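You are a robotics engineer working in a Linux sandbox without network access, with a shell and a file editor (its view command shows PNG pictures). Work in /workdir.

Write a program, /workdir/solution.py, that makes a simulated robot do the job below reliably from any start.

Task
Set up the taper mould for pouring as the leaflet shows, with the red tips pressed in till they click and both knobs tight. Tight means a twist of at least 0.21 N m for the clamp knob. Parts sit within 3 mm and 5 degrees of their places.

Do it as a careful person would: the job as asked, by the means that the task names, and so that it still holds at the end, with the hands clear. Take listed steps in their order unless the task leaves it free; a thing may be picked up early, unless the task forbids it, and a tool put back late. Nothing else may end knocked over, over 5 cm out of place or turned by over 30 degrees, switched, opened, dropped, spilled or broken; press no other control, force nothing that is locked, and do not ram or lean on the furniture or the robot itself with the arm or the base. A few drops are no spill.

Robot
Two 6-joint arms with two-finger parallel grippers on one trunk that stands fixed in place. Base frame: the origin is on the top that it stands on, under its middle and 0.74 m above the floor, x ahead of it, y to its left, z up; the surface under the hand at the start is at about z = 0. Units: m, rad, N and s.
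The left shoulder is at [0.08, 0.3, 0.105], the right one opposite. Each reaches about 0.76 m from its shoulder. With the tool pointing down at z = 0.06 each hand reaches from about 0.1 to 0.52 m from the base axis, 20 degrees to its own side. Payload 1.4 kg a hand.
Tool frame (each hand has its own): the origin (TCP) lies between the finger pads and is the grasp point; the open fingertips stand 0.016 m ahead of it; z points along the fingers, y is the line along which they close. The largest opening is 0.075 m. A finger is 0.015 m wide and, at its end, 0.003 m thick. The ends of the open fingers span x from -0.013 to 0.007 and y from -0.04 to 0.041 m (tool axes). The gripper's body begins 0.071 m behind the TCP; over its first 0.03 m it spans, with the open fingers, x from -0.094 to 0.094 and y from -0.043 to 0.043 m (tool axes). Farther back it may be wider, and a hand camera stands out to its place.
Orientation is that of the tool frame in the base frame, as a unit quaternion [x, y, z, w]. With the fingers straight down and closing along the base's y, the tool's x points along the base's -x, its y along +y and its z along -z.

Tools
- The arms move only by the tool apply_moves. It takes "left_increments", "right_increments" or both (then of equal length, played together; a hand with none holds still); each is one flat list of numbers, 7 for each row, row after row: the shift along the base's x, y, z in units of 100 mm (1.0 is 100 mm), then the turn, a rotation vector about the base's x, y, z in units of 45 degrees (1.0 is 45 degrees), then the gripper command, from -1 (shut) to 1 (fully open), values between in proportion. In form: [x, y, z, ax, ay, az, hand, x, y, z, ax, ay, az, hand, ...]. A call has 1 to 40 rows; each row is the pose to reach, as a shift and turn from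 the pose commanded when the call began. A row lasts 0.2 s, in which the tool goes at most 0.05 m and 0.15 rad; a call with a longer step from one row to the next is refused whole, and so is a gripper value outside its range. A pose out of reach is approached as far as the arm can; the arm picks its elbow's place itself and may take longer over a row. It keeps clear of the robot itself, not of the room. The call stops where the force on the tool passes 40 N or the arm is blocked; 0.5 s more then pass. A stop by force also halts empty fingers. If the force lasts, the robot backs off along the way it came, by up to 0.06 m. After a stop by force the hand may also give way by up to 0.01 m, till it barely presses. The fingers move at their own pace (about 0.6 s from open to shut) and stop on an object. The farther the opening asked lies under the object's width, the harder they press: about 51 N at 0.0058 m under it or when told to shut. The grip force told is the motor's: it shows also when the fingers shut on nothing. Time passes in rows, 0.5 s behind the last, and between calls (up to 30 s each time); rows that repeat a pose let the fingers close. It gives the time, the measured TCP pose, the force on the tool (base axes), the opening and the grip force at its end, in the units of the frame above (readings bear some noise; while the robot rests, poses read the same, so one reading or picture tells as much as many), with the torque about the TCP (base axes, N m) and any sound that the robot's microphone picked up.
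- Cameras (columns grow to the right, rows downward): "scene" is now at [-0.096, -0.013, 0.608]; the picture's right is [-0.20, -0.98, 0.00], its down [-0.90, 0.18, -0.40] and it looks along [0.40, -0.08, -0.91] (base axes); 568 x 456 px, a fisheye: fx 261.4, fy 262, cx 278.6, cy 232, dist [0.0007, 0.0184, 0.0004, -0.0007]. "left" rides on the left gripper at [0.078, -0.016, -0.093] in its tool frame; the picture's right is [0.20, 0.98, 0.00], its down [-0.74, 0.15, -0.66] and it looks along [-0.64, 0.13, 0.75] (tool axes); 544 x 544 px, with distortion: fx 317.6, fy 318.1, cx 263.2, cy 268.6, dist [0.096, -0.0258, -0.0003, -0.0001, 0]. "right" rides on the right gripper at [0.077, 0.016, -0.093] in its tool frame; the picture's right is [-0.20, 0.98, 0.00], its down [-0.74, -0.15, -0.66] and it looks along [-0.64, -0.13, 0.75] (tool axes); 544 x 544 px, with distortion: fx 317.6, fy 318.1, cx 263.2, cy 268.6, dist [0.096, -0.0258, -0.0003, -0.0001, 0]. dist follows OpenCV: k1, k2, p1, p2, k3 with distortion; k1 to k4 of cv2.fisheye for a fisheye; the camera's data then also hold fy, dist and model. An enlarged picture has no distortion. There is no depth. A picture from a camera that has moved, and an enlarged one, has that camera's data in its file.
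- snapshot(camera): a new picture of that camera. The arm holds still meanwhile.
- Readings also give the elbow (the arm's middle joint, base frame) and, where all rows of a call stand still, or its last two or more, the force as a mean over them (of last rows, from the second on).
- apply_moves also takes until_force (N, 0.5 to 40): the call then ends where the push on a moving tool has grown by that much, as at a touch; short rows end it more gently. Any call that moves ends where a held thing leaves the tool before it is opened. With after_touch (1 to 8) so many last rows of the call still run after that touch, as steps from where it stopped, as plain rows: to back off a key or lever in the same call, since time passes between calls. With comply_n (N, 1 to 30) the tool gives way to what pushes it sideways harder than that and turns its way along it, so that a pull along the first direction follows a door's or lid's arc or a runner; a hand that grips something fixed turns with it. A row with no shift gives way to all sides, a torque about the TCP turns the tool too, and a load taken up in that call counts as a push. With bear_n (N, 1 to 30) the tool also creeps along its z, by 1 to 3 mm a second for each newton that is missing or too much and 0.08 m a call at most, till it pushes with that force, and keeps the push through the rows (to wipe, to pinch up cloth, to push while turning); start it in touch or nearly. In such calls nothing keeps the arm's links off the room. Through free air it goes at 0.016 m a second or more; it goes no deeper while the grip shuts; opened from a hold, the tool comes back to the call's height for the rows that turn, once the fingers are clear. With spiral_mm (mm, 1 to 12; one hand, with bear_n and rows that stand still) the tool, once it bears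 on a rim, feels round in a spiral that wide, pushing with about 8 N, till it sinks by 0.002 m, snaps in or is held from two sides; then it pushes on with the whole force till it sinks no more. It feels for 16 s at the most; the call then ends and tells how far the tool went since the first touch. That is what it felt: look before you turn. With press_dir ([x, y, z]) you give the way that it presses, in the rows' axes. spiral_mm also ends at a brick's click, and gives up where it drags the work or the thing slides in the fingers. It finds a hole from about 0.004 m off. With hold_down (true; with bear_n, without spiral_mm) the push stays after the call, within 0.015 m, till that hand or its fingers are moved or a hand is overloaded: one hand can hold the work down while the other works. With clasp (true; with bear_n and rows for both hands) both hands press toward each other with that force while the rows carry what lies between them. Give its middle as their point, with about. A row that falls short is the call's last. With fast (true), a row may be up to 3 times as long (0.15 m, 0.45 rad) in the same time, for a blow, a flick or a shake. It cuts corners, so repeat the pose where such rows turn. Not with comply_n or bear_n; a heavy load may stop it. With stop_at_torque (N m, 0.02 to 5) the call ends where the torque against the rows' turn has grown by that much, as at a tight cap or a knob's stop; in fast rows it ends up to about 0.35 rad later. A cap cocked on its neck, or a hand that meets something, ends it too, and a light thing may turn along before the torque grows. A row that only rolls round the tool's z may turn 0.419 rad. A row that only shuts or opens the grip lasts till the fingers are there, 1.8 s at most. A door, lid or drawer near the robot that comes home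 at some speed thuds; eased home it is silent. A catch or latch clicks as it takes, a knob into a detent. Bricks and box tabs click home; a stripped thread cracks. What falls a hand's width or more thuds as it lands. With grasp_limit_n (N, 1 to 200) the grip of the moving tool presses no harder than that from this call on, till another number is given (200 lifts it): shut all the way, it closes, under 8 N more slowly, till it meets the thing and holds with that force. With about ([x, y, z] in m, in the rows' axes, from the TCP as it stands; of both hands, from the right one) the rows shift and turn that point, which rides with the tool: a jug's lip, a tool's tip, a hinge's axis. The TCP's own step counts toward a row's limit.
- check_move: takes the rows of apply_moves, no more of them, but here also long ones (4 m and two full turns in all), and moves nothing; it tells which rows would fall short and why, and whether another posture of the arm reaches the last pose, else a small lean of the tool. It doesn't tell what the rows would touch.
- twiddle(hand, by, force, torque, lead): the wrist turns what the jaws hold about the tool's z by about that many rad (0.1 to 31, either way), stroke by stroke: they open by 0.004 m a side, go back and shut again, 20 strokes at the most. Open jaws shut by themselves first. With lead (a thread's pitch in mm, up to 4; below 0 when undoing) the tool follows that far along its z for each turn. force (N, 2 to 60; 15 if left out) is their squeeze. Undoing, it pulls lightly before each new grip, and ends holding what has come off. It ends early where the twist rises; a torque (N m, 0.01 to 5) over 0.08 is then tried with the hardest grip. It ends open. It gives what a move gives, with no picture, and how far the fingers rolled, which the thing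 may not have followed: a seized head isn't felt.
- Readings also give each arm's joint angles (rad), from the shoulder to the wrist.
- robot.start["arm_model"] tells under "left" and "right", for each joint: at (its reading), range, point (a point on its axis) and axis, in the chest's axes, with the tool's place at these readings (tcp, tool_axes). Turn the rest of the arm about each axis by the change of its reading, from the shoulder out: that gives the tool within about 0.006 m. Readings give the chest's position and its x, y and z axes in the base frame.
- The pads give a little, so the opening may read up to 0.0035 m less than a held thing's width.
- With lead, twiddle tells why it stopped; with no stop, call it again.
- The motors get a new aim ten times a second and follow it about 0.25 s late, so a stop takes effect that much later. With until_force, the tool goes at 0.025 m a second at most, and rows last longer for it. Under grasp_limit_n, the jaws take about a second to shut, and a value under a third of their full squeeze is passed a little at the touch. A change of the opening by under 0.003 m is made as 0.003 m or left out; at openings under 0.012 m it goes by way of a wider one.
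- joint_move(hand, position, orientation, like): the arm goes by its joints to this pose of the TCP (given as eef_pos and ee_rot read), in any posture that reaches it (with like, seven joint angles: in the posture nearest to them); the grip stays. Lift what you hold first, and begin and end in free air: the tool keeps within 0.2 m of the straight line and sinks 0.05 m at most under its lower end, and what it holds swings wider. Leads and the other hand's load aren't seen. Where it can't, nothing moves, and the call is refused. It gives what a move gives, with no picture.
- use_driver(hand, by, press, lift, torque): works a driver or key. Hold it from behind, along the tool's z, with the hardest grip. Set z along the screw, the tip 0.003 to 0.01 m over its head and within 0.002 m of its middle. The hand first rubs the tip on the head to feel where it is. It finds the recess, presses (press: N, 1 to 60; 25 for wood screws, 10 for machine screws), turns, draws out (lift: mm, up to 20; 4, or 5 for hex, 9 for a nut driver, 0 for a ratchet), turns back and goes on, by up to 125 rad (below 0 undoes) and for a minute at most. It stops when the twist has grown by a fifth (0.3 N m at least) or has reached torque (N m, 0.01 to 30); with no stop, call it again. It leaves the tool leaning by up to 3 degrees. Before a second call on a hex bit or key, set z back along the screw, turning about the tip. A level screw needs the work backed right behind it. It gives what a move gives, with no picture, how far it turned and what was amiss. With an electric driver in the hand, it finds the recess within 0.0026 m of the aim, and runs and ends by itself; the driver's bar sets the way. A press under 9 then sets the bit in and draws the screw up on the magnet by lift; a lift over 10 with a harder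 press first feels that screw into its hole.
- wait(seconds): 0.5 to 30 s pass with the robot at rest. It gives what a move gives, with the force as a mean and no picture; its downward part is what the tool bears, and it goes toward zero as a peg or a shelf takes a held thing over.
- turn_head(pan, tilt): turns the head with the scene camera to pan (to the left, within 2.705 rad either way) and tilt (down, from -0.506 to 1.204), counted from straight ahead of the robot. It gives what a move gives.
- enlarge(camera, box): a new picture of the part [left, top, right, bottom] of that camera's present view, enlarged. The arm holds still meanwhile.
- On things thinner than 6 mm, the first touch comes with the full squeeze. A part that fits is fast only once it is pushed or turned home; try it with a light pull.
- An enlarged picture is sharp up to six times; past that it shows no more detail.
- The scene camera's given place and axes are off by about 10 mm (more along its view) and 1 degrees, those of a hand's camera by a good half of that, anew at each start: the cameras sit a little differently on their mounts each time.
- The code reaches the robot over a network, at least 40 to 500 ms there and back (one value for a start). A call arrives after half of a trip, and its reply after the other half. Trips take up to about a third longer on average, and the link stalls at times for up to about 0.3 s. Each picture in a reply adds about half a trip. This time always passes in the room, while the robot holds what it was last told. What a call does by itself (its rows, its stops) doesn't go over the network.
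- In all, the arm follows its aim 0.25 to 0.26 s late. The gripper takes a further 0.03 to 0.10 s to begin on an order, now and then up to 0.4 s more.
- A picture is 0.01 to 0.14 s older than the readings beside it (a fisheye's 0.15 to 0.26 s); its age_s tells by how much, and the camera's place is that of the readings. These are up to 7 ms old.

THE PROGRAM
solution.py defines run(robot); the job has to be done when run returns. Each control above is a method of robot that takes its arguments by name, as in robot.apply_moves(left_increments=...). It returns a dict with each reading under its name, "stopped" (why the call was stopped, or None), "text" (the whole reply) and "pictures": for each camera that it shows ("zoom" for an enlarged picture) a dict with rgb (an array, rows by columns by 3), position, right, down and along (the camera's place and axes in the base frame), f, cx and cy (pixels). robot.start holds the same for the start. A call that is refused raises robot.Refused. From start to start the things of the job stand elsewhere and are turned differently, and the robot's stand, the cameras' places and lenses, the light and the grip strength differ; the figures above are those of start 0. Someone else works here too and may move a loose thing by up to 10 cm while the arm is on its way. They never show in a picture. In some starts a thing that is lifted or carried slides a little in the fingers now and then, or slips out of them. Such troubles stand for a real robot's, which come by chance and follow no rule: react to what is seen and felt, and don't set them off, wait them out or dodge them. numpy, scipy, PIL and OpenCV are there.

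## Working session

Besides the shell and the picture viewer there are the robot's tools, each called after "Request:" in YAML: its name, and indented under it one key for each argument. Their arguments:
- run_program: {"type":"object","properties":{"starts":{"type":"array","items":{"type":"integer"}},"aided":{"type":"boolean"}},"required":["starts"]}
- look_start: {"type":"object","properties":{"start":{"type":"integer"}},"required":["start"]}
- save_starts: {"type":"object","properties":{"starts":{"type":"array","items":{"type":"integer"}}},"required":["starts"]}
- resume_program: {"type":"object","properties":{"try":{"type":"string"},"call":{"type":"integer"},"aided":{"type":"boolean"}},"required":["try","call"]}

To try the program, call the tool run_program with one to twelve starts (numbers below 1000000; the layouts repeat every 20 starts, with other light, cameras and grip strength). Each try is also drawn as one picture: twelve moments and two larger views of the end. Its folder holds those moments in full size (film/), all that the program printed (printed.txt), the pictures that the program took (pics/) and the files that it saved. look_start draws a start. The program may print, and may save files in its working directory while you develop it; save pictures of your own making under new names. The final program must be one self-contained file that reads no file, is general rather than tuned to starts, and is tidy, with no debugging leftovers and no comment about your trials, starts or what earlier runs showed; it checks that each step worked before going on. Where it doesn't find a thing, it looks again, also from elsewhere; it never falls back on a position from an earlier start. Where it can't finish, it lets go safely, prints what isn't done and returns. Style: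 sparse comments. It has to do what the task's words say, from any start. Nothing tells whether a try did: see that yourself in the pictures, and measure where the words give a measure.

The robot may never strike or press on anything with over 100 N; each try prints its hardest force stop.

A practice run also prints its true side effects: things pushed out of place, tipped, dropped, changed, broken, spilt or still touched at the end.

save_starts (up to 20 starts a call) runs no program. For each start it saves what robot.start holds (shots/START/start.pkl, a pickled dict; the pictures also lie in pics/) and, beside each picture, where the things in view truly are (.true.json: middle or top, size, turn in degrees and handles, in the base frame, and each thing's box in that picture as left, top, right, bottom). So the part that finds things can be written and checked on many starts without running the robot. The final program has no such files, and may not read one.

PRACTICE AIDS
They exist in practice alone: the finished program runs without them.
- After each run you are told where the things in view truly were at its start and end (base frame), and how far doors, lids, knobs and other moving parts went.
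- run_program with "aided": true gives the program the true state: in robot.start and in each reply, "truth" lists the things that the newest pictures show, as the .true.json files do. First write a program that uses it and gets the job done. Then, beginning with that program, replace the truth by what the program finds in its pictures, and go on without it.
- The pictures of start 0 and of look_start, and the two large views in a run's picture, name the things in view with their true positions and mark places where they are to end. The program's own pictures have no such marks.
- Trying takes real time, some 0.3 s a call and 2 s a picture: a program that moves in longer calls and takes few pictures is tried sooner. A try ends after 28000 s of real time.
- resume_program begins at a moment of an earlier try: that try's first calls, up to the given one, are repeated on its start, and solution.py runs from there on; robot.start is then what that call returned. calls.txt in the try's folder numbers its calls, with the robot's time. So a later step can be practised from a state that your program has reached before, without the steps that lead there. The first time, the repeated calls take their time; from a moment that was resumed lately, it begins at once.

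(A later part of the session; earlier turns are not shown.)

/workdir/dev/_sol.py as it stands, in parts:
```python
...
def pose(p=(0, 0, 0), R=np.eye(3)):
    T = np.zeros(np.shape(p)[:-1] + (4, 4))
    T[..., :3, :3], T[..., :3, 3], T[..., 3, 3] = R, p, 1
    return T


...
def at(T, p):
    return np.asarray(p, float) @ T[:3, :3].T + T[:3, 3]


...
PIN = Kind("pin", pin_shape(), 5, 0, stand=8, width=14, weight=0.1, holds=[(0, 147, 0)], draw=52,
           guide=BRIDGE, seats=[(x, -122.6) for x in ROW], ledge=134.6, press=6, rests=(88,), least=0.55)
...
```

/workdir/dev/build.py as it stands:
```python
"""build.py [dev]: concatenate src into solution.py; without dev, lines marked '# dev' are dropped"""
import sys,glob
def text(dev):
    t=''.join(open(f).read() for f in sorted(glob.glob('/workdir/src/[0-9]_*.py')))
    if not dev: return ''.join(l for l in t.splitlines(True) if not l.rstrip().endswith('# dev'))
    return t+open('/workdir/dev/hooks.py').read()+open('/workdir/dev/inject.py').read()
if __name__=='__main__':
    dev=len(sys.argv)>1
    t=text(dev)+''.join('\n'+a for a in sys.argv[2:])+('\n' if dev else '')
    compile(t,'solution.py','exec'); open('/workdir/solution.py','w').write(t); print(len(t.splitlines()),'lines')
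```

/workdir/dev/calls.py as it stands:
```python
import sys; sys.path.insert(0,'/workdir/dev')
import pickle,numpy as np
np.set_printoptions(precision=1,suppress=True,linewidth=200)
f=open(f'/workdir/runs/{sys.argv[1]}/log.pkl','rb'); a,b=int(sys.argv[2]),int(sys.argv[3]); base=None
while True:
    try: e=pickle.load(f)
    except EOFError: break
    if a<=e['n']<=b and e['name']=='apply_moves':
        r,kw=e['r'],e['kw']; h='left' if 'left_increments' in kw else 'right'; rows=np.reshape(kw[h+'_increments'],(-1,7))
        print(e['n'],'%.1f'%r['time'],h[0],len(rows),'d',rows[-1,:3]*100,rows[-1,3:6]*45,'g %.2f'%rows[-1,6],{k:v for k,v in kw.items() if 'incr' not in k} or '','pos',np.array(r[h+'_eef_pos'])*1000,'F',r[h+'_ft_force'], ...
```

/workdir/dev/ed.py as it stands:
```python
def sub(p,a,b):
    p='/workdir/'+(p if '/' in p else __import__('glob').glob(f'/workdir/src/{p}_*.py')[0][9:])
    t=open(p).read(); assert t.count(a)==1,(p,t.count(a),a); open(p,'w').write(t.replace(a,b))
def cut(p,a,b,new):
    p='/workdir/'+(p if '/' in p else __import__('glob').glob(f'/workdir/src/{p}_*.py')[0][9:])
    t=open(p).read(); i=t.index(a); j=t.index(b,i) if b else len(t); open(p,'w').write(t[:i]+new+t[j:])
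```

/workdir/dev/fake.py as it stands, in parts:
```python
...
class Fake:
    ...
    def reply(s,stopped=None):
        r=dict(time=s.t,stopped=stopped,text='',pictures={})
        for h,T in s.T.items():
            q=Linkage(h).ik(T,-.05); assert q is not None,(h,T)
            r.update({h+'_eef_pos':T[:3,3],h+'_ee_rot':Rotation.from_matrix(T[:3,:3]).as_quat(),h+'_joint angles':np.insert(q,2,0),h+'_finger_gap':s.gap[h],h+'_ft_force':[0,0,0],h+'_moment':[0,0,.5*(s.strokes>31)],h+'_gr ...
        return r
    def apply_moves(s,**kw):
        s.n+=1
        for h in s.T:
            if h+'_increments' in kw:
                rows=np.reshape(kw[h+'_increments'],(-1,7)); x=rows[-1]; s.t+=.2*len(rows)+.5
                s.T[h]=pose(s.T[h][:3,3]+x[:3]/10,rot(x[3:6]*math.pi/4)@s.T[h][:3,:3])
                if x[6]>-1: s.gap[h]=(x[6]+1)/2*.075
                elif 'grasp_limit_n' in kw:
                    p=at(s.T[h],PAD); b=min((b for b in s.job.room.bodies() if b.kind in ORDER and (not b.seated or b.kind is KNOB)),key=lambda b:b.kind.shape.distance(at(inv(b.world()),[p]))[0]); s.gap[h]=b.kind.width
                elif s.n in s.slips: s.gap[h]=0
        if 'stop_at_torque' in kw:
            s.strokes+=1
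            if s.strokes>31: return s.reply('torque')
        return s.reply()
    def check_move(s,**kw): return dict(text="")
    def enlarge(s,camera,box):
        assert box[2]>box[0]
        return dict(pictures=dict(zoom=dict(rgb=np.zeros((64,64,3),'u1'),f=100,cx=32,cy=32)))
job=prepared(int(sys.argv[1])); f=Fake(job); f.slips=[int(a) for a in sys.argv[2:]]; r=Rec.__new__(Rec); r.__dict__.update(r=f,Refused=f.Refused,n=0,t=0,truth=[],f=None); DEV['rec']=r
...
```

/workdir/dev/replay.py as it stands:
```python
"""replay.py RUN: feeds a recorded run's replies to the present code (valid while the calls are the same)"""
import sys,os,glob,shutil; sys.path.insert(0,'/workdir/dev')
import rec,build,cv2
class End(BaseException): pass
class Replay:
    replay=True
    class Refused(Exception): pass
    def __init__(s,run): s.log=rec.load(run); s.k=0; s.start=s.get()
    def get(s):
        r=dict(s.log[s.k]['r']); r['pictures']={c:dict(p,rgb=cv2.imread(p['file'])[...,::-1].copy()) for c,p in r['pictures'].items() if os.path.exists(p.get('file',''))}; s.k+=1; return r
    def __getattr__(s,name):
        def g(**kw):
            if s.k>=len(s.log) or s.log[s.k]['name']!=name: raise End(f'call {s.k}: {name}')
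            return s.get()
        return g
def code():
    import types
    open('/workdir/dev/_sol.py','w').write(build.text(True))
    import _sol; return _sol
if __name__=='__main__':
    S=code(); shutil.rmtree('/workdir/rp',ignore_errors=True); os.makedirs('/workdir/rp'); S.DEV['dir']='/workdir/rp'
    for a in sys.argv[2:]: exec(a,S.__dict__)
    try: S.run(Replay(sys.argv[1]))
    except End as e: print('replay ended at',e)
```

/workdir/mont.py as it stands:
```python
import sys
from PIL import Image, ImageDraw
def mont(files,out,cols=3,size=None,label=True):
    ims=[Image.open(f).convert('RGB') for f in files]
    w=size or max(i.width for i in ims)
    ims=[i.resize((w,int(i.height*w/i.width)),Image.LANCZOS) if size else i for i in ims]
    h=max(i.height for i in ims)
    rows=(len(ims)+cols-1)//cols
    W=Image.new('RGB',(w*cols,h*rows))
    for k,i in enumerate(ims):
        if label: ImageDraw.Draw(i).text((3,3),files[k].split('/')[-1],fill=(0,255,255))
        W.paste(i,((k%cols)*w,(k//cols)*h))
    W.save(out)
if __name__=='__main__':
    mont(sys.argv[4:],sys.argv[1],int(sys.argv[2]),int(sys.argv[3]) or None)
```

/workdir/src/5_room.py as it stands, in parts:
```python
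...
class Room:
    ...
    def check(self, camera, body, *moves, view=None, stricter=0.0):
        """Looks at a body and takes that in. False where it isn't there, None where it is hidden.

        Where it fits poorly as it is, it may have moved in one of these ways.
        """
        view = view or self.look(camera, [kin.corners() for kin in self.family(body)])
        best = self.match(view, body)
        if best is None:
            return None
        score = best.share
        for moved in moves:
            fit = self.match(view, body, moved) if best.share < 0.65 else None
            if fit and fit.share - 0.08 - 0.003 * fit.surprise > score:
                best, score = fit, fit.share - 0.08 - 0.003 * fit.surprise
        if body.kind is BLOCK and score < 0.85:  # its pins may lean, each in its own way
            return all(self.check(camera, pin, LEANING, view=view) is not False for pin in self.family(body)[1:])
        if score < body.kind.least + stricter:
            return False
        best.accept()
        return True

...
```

```bash
cd /workdir && ctx(){ n=$(grep -n "$2" runs/$1/notes.txt | head -1 | cut -d: -f1); echo "--- $1"; sed -n $((n-$3)),$((n+$4))p runs/$1/notes.txt | grep -v "travel" | cut -c1-165; }; ctx 038_start92 "brace is not gripped" 11 8; ctx 038_start88 "not where it was" 9 6; ctx 038_start94 "pin.* is not where it was" 9 5; ctx 038_start95 "not where it was" 5 0
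```

```text
--- 038_start92
[394 435s]   see#156 right brace n=184 shown=0.71 share=0.75 chi=19 [ 5.1 -2.6  4.6] [-0.3 -0.3 -0.1]
[394 435s]   see#157 right brace n=112 shown=0.43 share=0.58 chi=3 [ 0.9 -0.1 -0.4] [0.  0.1 0. ]
[394 435s]   see#158 right brace n=184 shown=0.71 share=0.74 chi=9 [40.1  0.   0. ] [ 0.   0.  -0.1]
[394 435s]   see#159 right brace n=220 shown=0.85 share=0.66 chi=2 [ 0.6 -0.1 -0.2] [ 0.1 -0.1 -0. ]
[394 435s]   see#160 right brace n=228 shown=0.84 share=0.56 chi=1 [ 0.2 -0.1 -0.2] [ 0.   0.1 -0.1]
[394 435s]   see#161 right brace n=184 shown=0.71 share=0.76 chi=1 [ 0.2 -0.  -0.1] [ 0.   0.  -0.1]
[394 435s]   alias brace 0.76 77.2, 0.74 73.2
[394 435s]     brace [ 495.2 -264.    16.5] yaw 85.3 tilt 0.1 sd [1.  1.  0.1] true [ 489. -276.   17.] -96.0 0
[396 438s]   see#162 right brace n=182 shown=0.70 share=0.67 chi=2 [ 0.1  0.1 -0.5] [ 0.1 -0.1 -0.1]
[396 438s] at grip [-0.15 -0.75 -1.06]
[397 441s] shut 0.0 39.1
[397 441s] !!!! TROUBLE the brace is not gripped
[401 449s]   see#163 scene base n=434 shown=1.00 share=0.70 chi=1 [ 0.1 -0.1 -0. ] [-0.  0. -0.]
[402 449s]   see#164 scene tube rack n=364 shown=1.00 share=0.96 chi=2 [-0.   0.1  0.1] [-0. -0.  0.]
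[403 449s]   see#165 scene pin block n=305 shown=1.00 share=0.99 chi=2 [0.  0.3 0.1] [-0.  0. -0.]
[405 449s]   see#166 scene trough n=249 shown=0.79 share=0.95 chi=3 [0.  0.1 0. ] [-0.1  0.   0. ]
[406 449s]   see#167 scene knob n=102 shown=1.00 share=0.80 chi=1 [-0.2  0.1 -0. ] [ 0.  -0.   0.1]
[407 449s]   see#168 scene knob n=91 shown=1.00 share=0.80 chi=3 [-0.1 -0.   0. ] [ 0. -0. -0.]
[408 449s]   see#169 scene bridge n=138 shown=1.00 share=0.93 chi=2 [ 0.   0.2 -0.1] [-0.  0.  0.]
--- 038_start88
[909 1768s]   see#421 left pin n=20 shown=0.26 share=0.90 chi=2 [-0.5 -0.3 -0. ] [ 0.6 -0.9  0. ]
[909 1768s] released [-2.8 -1.8 -0.8] [ 0.2 -0.2  0.1] F [1.1, -1.2, -1.2] Mz 0.05 gap 22.7  true [0.333, 0.134, 0.09] [0.013, 0.167] 0
[909 1768s] SEATED pin 
[909 1768s] ==== PLAN pin right cost 7.0 lean 63 0.04
[912 1777s]   see#422 right pin block n=212 shown=0.88 share=0.67 chi=27 [-1.  -2.2 -0.1] [ 0.  -0.2  0.3]
[912 1777s]   see#423 right pin n=48 shown=0.62 share=0.53 chi=2 [ 1.3 -1.1 -0.6] [ 0.  -0.1  0.2]
[912 1777s]   see#424 right pin n=48 shown=0.62 share=0.58 chi=2 [-0.1 -1.8 -0.9] [ 0.9 -1.2  0. ]
[913 1777s] !!!! TROUBLE the pin block is not where it was
[915 1781s]   see#425 scene base n=876 shown=1.00 share=0.70 chi=1 [-0.  -0.1  0. ] [0. 0. 0.]
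[917 1781s]   see#426 scene pin block n=244 shown=1.00 share=0.96 chi=4 [-0.   0.1  0. ] [-0.1 -0.  -0.1]
[918 1781s] ==== PLAN pin right cost 7.2 lean 63 0.04
[920 1787s]   see#427 right pin block n=203 shown=0.84 share=0.70 chi=26 [-0.1 -3.7  0.4] [-0.3 -0.5  0. ]
--- 038_start94
[1421 1832s]   see#834 right pin block n=107 shown=0.88 share=0.64 chi=5 [ 0.3  1.8 -1.4] [0.3 0.  0. ]
[1421 1832s]   see#835 right pin block n=106 shown=0.87 share=0.63 chi=3 [ 0.8  3.  -1.2] [0.3 0.  0.3]
[1421 1832s]   see#836 right pin n=59 shown=0.77 share=0.73 chi=3 [-0.8  0.5 -0.1] [-0.1  0.4 -0.1]
[1421 1832s]   see#837 right pin n=51 shown=0.66 share=0.49 chi=3 [ 0.5  0.3 -0.1] [-0.   0.1  0. ]
[1421 1832s]   see#838 right pin n=50 shown=0.65 share=0.55 chi=1 [0.6 0.4 0.1] [-1.6  0.7 -0. ]
[1422 1832s]   see#839 scene pin block n=47 shown=0.39 share=1.00 chi=3 [ 0. -0.  0.] [ 0.  -0.   0.1]
[1422 1832s]   see#840 right pin n=51 shown=0.66 share=0.51 chi=3 [ 0.5  0.3 -0.1] [-0.   0.1  0. ]
[1422 1832s]   see#841 right pin n=49 shown=0.64 share=0.56 chi=2 [2.1 4.  0.2] [-0.6  0.3  0. ]
[1422 1832s] !!!! TROUBLE the pin is not where it was
[1424 1836s]   see#842 scene base n=827 shown=1.00 share=0.79 chi=3 [-0.1 -0.  -0.1] [ 0.  -0.1  0. ]
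[1426 1836s]   see#843 scene pin block n=61 shown=1.00 share=0.69 chi=6 [ 0.2 -0.  -0.1] [0. 0. 0.]
[1426 1836s]   see#844 scene pin n=61 shown=0.79 share=1.00 chi=6 [ 0.2  0.1 -0. ] [-0.4  0.4  0. ]
[1436 1836s]   see#845 scene pin n=61 shown=0.79 share=1.00 chi=3 [-0.   0.2  0. ] [-0.2  0.1  0. ]
--- 038_start95
[526 648s] INSPECT trough True [ 0.11 -0.03  0.42] True true [0.282, 0.065, 0.131] [0.116, 0.145] 0
[527 648s] ==== PLAN knob left cost 1.9 lean 30 -0.148
[529 654s]   see#316 left knob n=105 shown=1.00 share=0.04 chi=4 [-0.2 -1.3  1.2] [-0.3 -0.  -0.1]
[529 654s]   see#317 left knob n=85 shown=0.81 share=0.24 chi=15 [-17.8 -12.6   2.3] [ 0.1 -0.6 -5.6]
[529 654s] !!!! TROUBLE the knob is not where it was
```

```bash
cd /workdir && python3 dev/calls.py 038_start92 393 400 | cut -c1-200; awk -F'[][ ]' '$2>=409 && $2<=460' runs/038_start92/notes.txt | grep -v "see#\|travel" | cut -c1-150 | head -12; grep "PLAN brace" runs/038_start92/notes.txt; python3 mont.py /tmp/m.png 3 480 runs/038_start92/see0161.jpg runs/038_start92/see0162.jpg runs/038_start88/see0422.jpg runs/038_start88/see0423.jpg runs/038_start94/see0837.jpg runs/038_start94/see0841.jpg
```

```text
393 435.2 r 20 d [ 187.8   34.8 -491.5] [-52.3  67.6  72.6] g 0.60  pos [ 485.6 -275.7   61.7] F [0.3, 0.3, -0.1] M [-0.02, -0.02, -0.04] gap 59.7 0.1 
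395 438.4 r 7 d [  2.   25.3 -29.7] [ 0.1  0.4 -0. ] g 0.60  pos [ 490.1 -254.3   35.9] F [0.2, -0.6, 0.7] M [-0.04, 0.02, 0.03] gap 59.7 0.1 
397 441.4 r 2 d [0. 0. 0.] [0. 0. 0.] g -1.00 {'grasp_limit_n': 45} pos [ 489.9 -252.2   37. ] F [0.0, -0.1, 1.3] M [0.0, 0.03, 0.03] gap 0.0 39.1 
398 442.4 r 1 d [ 1.7 -0.9  6.2] [ 0.  -0.9 -0. ] g -1.00  pos [ 490.1 -253.2   37.5] F [3.1, -0.8, 0.9] M [-0.03, 0.0, -0.03] gap 0.0 39.5 
399 444.8 r 8 d [ -1.2 -20.2  36.6] [ 0.4 -0.8 -0.2] g -0.68  pos [ 485.9 -270.6   62.7] F [-2.5, 1.4, -1.4] M [-0.04, 0.01, 0.01] gap 12.1 0.1 
400 449.3 r 18 d [-186.8  -38.4  471.2] [ 52.2 -65.1 -72.2] g -0.68  pos [ 302.9 -310.2  541.2] F [0.2, -1.5, 0.7] M [-0.04, 0.02, 0.04] gap 12.1 0.1 
[417 449s] ==== PLAN brace right cost 4.7 lean 30 0.0
[419 460s]   alias brace 0.85 129.6, 0.84 125.6
[419 460s]     brace [ 512.8 -264.6   16.5] yaw 81.8 tilt 0.1 sd [1.  0.8 0.1] true [ 505. -278.   17.] -100.0 0
[421 463s] at grip [ 0.4  -0.41  1.  ]
[422 465s] shut 42.8 41.9
[424 466s] in hand [ 2.37 -0.3   0.64] [0.65 0.31 0.05] gap 42.8 true [0.503, -0.278, 0.025] [0.02, 0.03] 1
[425 470s] #### SKEW brace 0.8
[429 472s] hover [ 0.5 -0.8 71.6] [-0.1  0.1 -0.2] F [0.7, 1.4, 0.3] Mz -0.04 gap 42.8  true [0.287, 0.008, 0.146] [0.141, 0.152] 1
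[430 475s]   land [-0.5  0.8 60.7] [ 0.  -0.  -0.1] F [1.1, 1.5, 1.2] Mz -0.02 gap 42.8  true [0.286, 0.007, 0.133] [0.122, 0.145] 2
[432 476s]   lower 0 [-0.7  1.2 51.6] [ 0.2  4.6 -0.1] F [0.6, 0.6, 0.6] Mz -0.07 gap 42.8  true [0.285, 0.007, 0.126] [0.108, 0.145] 5
[435 484s] swept [-1.1  2.  46.5] [ 0.5  3.4 -0.2] F [2.6, 0.0, -0.7] Mz 0.07 gap 42.8  true [0.285, 0.007, 0.122] [0.106, 0.137] 4
[436 486s]   lower 0 [-1.3  2.2 48.6] [ 0.3  0.4 -0.1] F [0.5, 1.6, 0.4] Mz -0.17 gap 42.8  true [0.285, 0.007, 0.122] [0.113, 0.132] 2
[392 424s] ==== PLAN brace right cost 2.8 lean 30 0.0
[417 449s] ==== PLAN brace right cost 4.7 lean 30 0.0
```

View /tmp/m.png

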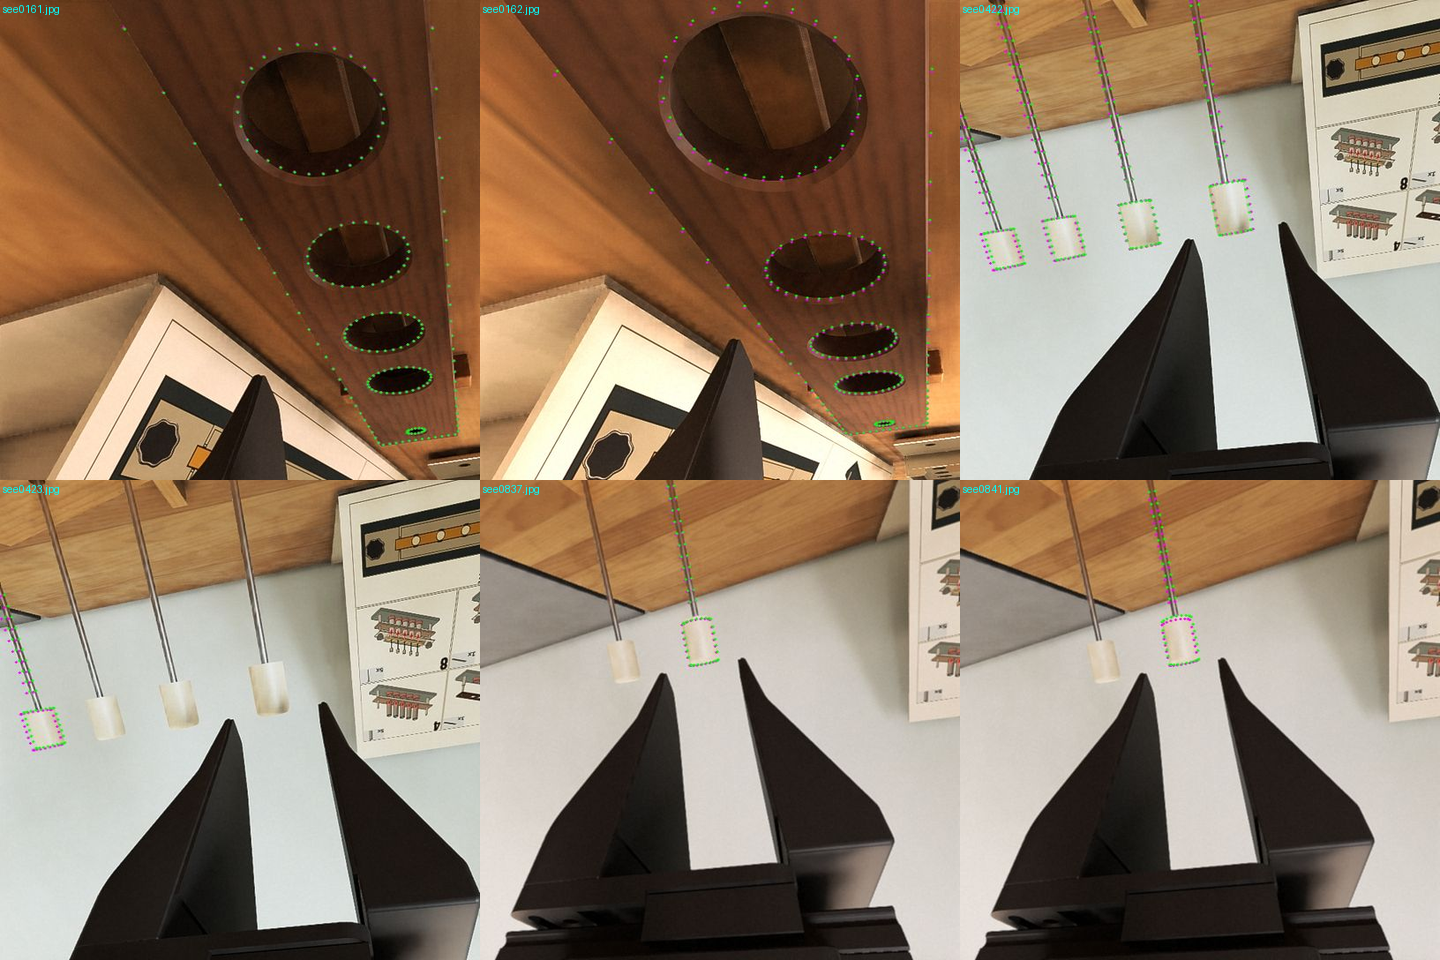

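```bash
cd /workdir/dev && python3 - <<'E'
from ed import *
sub('5','''        if score < body.kind.least + stricter:
''','''        if score < body.kind.least + stricter - 0.12 * (body.kind is PIN and camera is not self.scene):
''')
sub('dev/fake.py','''    def check_move(s,**kw)''','''    def wait(s,seconds): return s.reply()
    def joint_move(s,hand,position,orientation,like):
        assert len(like)==7; s.T[hand]=pose(position,Rotation.from_quat(orientation).as_matrix()); return s.reply()
    def check_move(s,**kw)''')
sub('dev/fake.py','''f=100,cx=32,cy=32''','''f=100,cx=32,cy=32,position=list(at(s.T.get(camera,pose()),s.job.room.arms[camera=='right'].eye)+0.001*np.random.randn(3))''')
sub('dev/fake.py','''        if 'stop_at_torque' in kw:''','''        if 'grasp_limit_n' in kw and kw['grasp_limit_n']==14 and s.n%7: return dict(s.reply(),text='heard: snap')
        if 'stop_at_torque' in kw:''')
E
for k in 0 11; do python3 fake.py $k 2>&1 | tail -5; sleep 8; done; grep "TROUBLE\|anchored\|crept" ../rp/notes.txt | cut -c1-100 | awk '{c[$3]++; if(c[$3]<4) print}'; grep -A22 "PLAN pin" ../rp/notes.txt | head -30 | cut -c1-120
```

```text
Not done: 1 x knob still to be fitted.
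926 calls 1233.600000000003 s cpu 36.93219542503357
Not done: 1 x knob still to be fitted.
938 calls 1250.8000000000038 s cpu 55.796218395233154
[1 0s]   anchored left True [0. 0. 0.] 
[4 4s]   crept left [0. 0. 0.]
[11 15s]   crept left [0. 0. 0.]
[13 15s]   crept left [0. 0. 0.]
[129 118s]   anchored right True [0. 0. 0.] 
[599 746s]   anchored right True [0. 0. 0.] 
[759 1052s] ==== PLAN pin left cost 7.2 lean 63 0.08
[759 1052s] travel left tries 0 cost 19 rows 19 hit 0.0
[762 1057s]   crept left [0. 0. 0.]
[762 1057s]     pin [ 193.  -305.1   84.9] yaw 122.1 tilt 0.2 sd [1.4 2.1 2.1]
[763 1059s] at grip [ 0.02 -0.01 -0.  ]
[764 1059s] shut 14.0 0
[765 1062s] in hand [ 0.02  0.   -0.01] [0. 0. 0.] gap 14.0
[765 1062s] travel left tries 0 cost 17 rows 16 hit 0.0
[769 1067s]   crept left [0. 0. 0.]
[771 1067s] hover [  0.    0.  143.6] [ 0. -0. -0.] F [0, 0, 0] Mz 0.5 gap 14.0 
[772 1068s]   align [  0.    0.  138.6] [ 0. -0. -0.] F [0, 0, 0] Mz 0.5 gap 14.0 
[773 1070s]   land [  0.    0.  130.6] [ 0. -0. -0.] F [0, 0, 0] Mz 0.5 gap 14.0 
[774 1071s]   lower 0 [  0.    0.  126.6] [ 0. -0. -0.] F [0, 0, 0] Mz 0.5 gap 14.0 
[775 1072s]   lower 0 [  0.    0.  120.6] [ 0. -0. -0.] F [0, 0, 0] Mz 0.5 gap 14.0 
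[776 1073s]   lower 0 [  0.    0.  111.5] [ 0. -0. -0.] F [0, 0, 0] Mz 0.5 gap 14.0 
[777 1075s]   lower 0 [ 0.   0.  97.9] [ 0. -0. -0.] F [0, 0, 0] Mz 0.5 gap 14.0 
[778 1076s]   lower 0 [ 0.   0.  81.9] [ 0. -0. -0.] F [0, 0, 0] Mz 0.5 gap 14.0 
[779 1078s]   lower 0 [ 0.   0.  65.9] [ 0. -0. -0.] F [0, 0, 0] Mz 0.5 gap 14.0 
[780 1080s]   lower 0 [ 0.   0.  49.9] [ 0. -0. -0.] F [0, 0, 0] Mz 0.5 gap 14.0 
[781 1081s]   lower 0 [ 0.   0.  33.9] [ 0. -0. -0.] F [0, 0, 0] Mz 0.5 gap 14.0 
[782 1083s]   lower 0 [ 0.   0.  17.9] [ 0. -0. -0.] F [0, 0, 0] Mz 0.5 gap 14.0 
[783 1085s]   lower 0 [0.  0.  1.9] [ 0. -0. -0.] F [0, 0, 0] Mz 0.5 gap 14.0 
[784 1086s]   lower 0 [ 0.  0. -3.] [ 0. -0. -0.] F [0, 0, 0] Mz 0.5 gap 14.0 
--
[797 1094s] ==== PLAN pin right cost 9.8 lean 46 0.04
[797 1094s] travel right tries 0 cost 11 rows 10 hit 0.0
[800 1097s]   crept right [0. 0. 0.]
[800 1097s]     pin [ 216.9 -343.2   85. ] yaw 122.1 tilt 0.2 sd [1.4 1.6 1.6]
[801 1099s] at grip [ 0.02 -0.01 -0.  ]
[802 1100s] shut 14.0 0
```

```bash
cd /workdir/dev && (python3 t_p.py 0 1 2 3 4 5 6 7 8 9 > /tmp/p1.txt 2>&1 & sleep 9; python3 t_p.py 10 11 12 13 14 15 16 17 18 19 > /tmp/p2.txt 2>&1; wait); cat /tmp/p1.txt /tmp/p2.txt | sed 's/^\([0-9]*\) .* BRI/\1 BRI/' | cut -c1-140; grep -c "X" /tmp/p1.txt /tmp/p2.txt
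```

```text
0 BRI r20@22,12(14) PIN r38(10) r38(12) r46(13) r46(13) r46(14) 30s
1 BRI l46@88,12(20) PIN r54(7) r54(7) r54(6) r54(7) r54(7) 16s
2 BRI l30@0,12(13) PIN l54(8) r54(7) r54(7) r54(6) r54(6) 30s
3 BRI l20@0,12(13) PIN l54(7) l54(8) r63(7) r63(7) r63(6) 16s
4 BRI l20@0,12(11) PIN r54(8) r54(8) r54(7) r54(7) r54(7) 31s
5 BRI r20@22,12(14) PIN r46(9) r63(9) r63(9) r63(10) r63(11) 32s
6 BRI r20@0,12(12) PIN r54(6) r54(6) r54(6) r54(6) r54(7) 15s
7 BRI r30@0,12(12) PIN r54(8) r46(7) r46(7) r54(7) r54(7) 16s
8 BRI l30@0,12(12) PIN l54(7) r54(7) r54(7) r54(7) r54(6) 32s
9 BRI l30@0,12(12) PIN r54(7) r54(6) r54(6) r54(6) r54(7) 16s
10 BRI RELAY[bridge l [0.12 0.04]] l20@-66,12(17) PIN l46(13) l46(13) l38(13) r63(11) r63(8) 55s
11 BRI r30@0,12(12) PIN l63(8) r46(10) r46(8) r54(7) r54(7) 33s
12 BRI r30@0,12(12) PIN l54(7) r54(7) r46(8) r46(8) r46(9) 16s
13 BRI l20@0,12(12) PIN r54(7) r54(7) r54(6) r54(6) r54 31s
14 BRI l30@0,12(12) PIN l63(7) r54(7) r54(7) r54(6) r54(6) 16s
15 BRI l20@0,12(12) PIN r63(8) r54(8) r54(8) r54(7) r54(7) 16s
16 BRI l30@66,12(16) PIN l63(7) r54(7) r54(7) r54(6) r54(6) 15s
17 BRI r30@0,12(12) PIN r54(8) r54(8) r54(7) r54(7) r54(7) 31s
18 BRI r30@0,12(12) PIN r63(11) r54(8) r54(8) r54(7) r54(7) 33s
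19 BRI l20@88,12(18) PIN l63(8) l54(8) l54(8) l54(8) l54(8) 10s
/tmp/p1.txt:0
/tmp/p2.txt:0
```

```bash
cd /workdir && rm -rf src_040 && cp -r src src_040 && python3 dev/build.py dev 'OPT=dict(cap=2100,troubles=9,lay={101:[("tube",1,90)],103:[("knob",1,90)],107:[("pin",2,88)]})'; ls runs | tail -3; df -h /workdir | tail -1; free -m | head -2
```

```text
2468 lines
038_start97
038_start98
038_start99
/dev/vda        252G   11G   71G  13% /
               total        used        free      shared  buff/cache   available
Mem:            3984         423        3136          13         704        3560
```

```bash
cd /workdir && head -c 600 solution.py && grep -n "^OPT" solution.py && wc -l solution.py && ls runs | tail -3 && df -h /workdir | tail -1 && free -m
```

```text
"""Sets up the taper mould: tips, brace, tubes, trough, knobs, bridge and pins, in the leaflet's order.

Edge models of the parts are fitted to the pictures. One Kalman filter holds the poses of the parts
together with the errors of the arms and cameras, so every look also calibrates the robot.
"""
import collections
import contextlib
import itertools
import math

import cv2
import numpy as np
from scipy import linalg, ndimage
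from scipy.spatial.transform import Rotation

# ---------------------------------------------------------------- geometry

MM, DEG = 0.001, math.pi / 180
UP = np.array([2278:OPT = {}
2468:OPT=dict(cap=2100,troubles=9,lay={101:[("tube",1,90)],103:[("knob",1,90)],107:[("pin",2,88)]})
2468 solution.py
038_start97
038_start98
038_start99
/dev/vda        252G   11G   71G  13% /
               total        used        free      shared  buff/cache   available
Mem:            3984         418        3489          13         355        3566
Swap:              0           0           0
```

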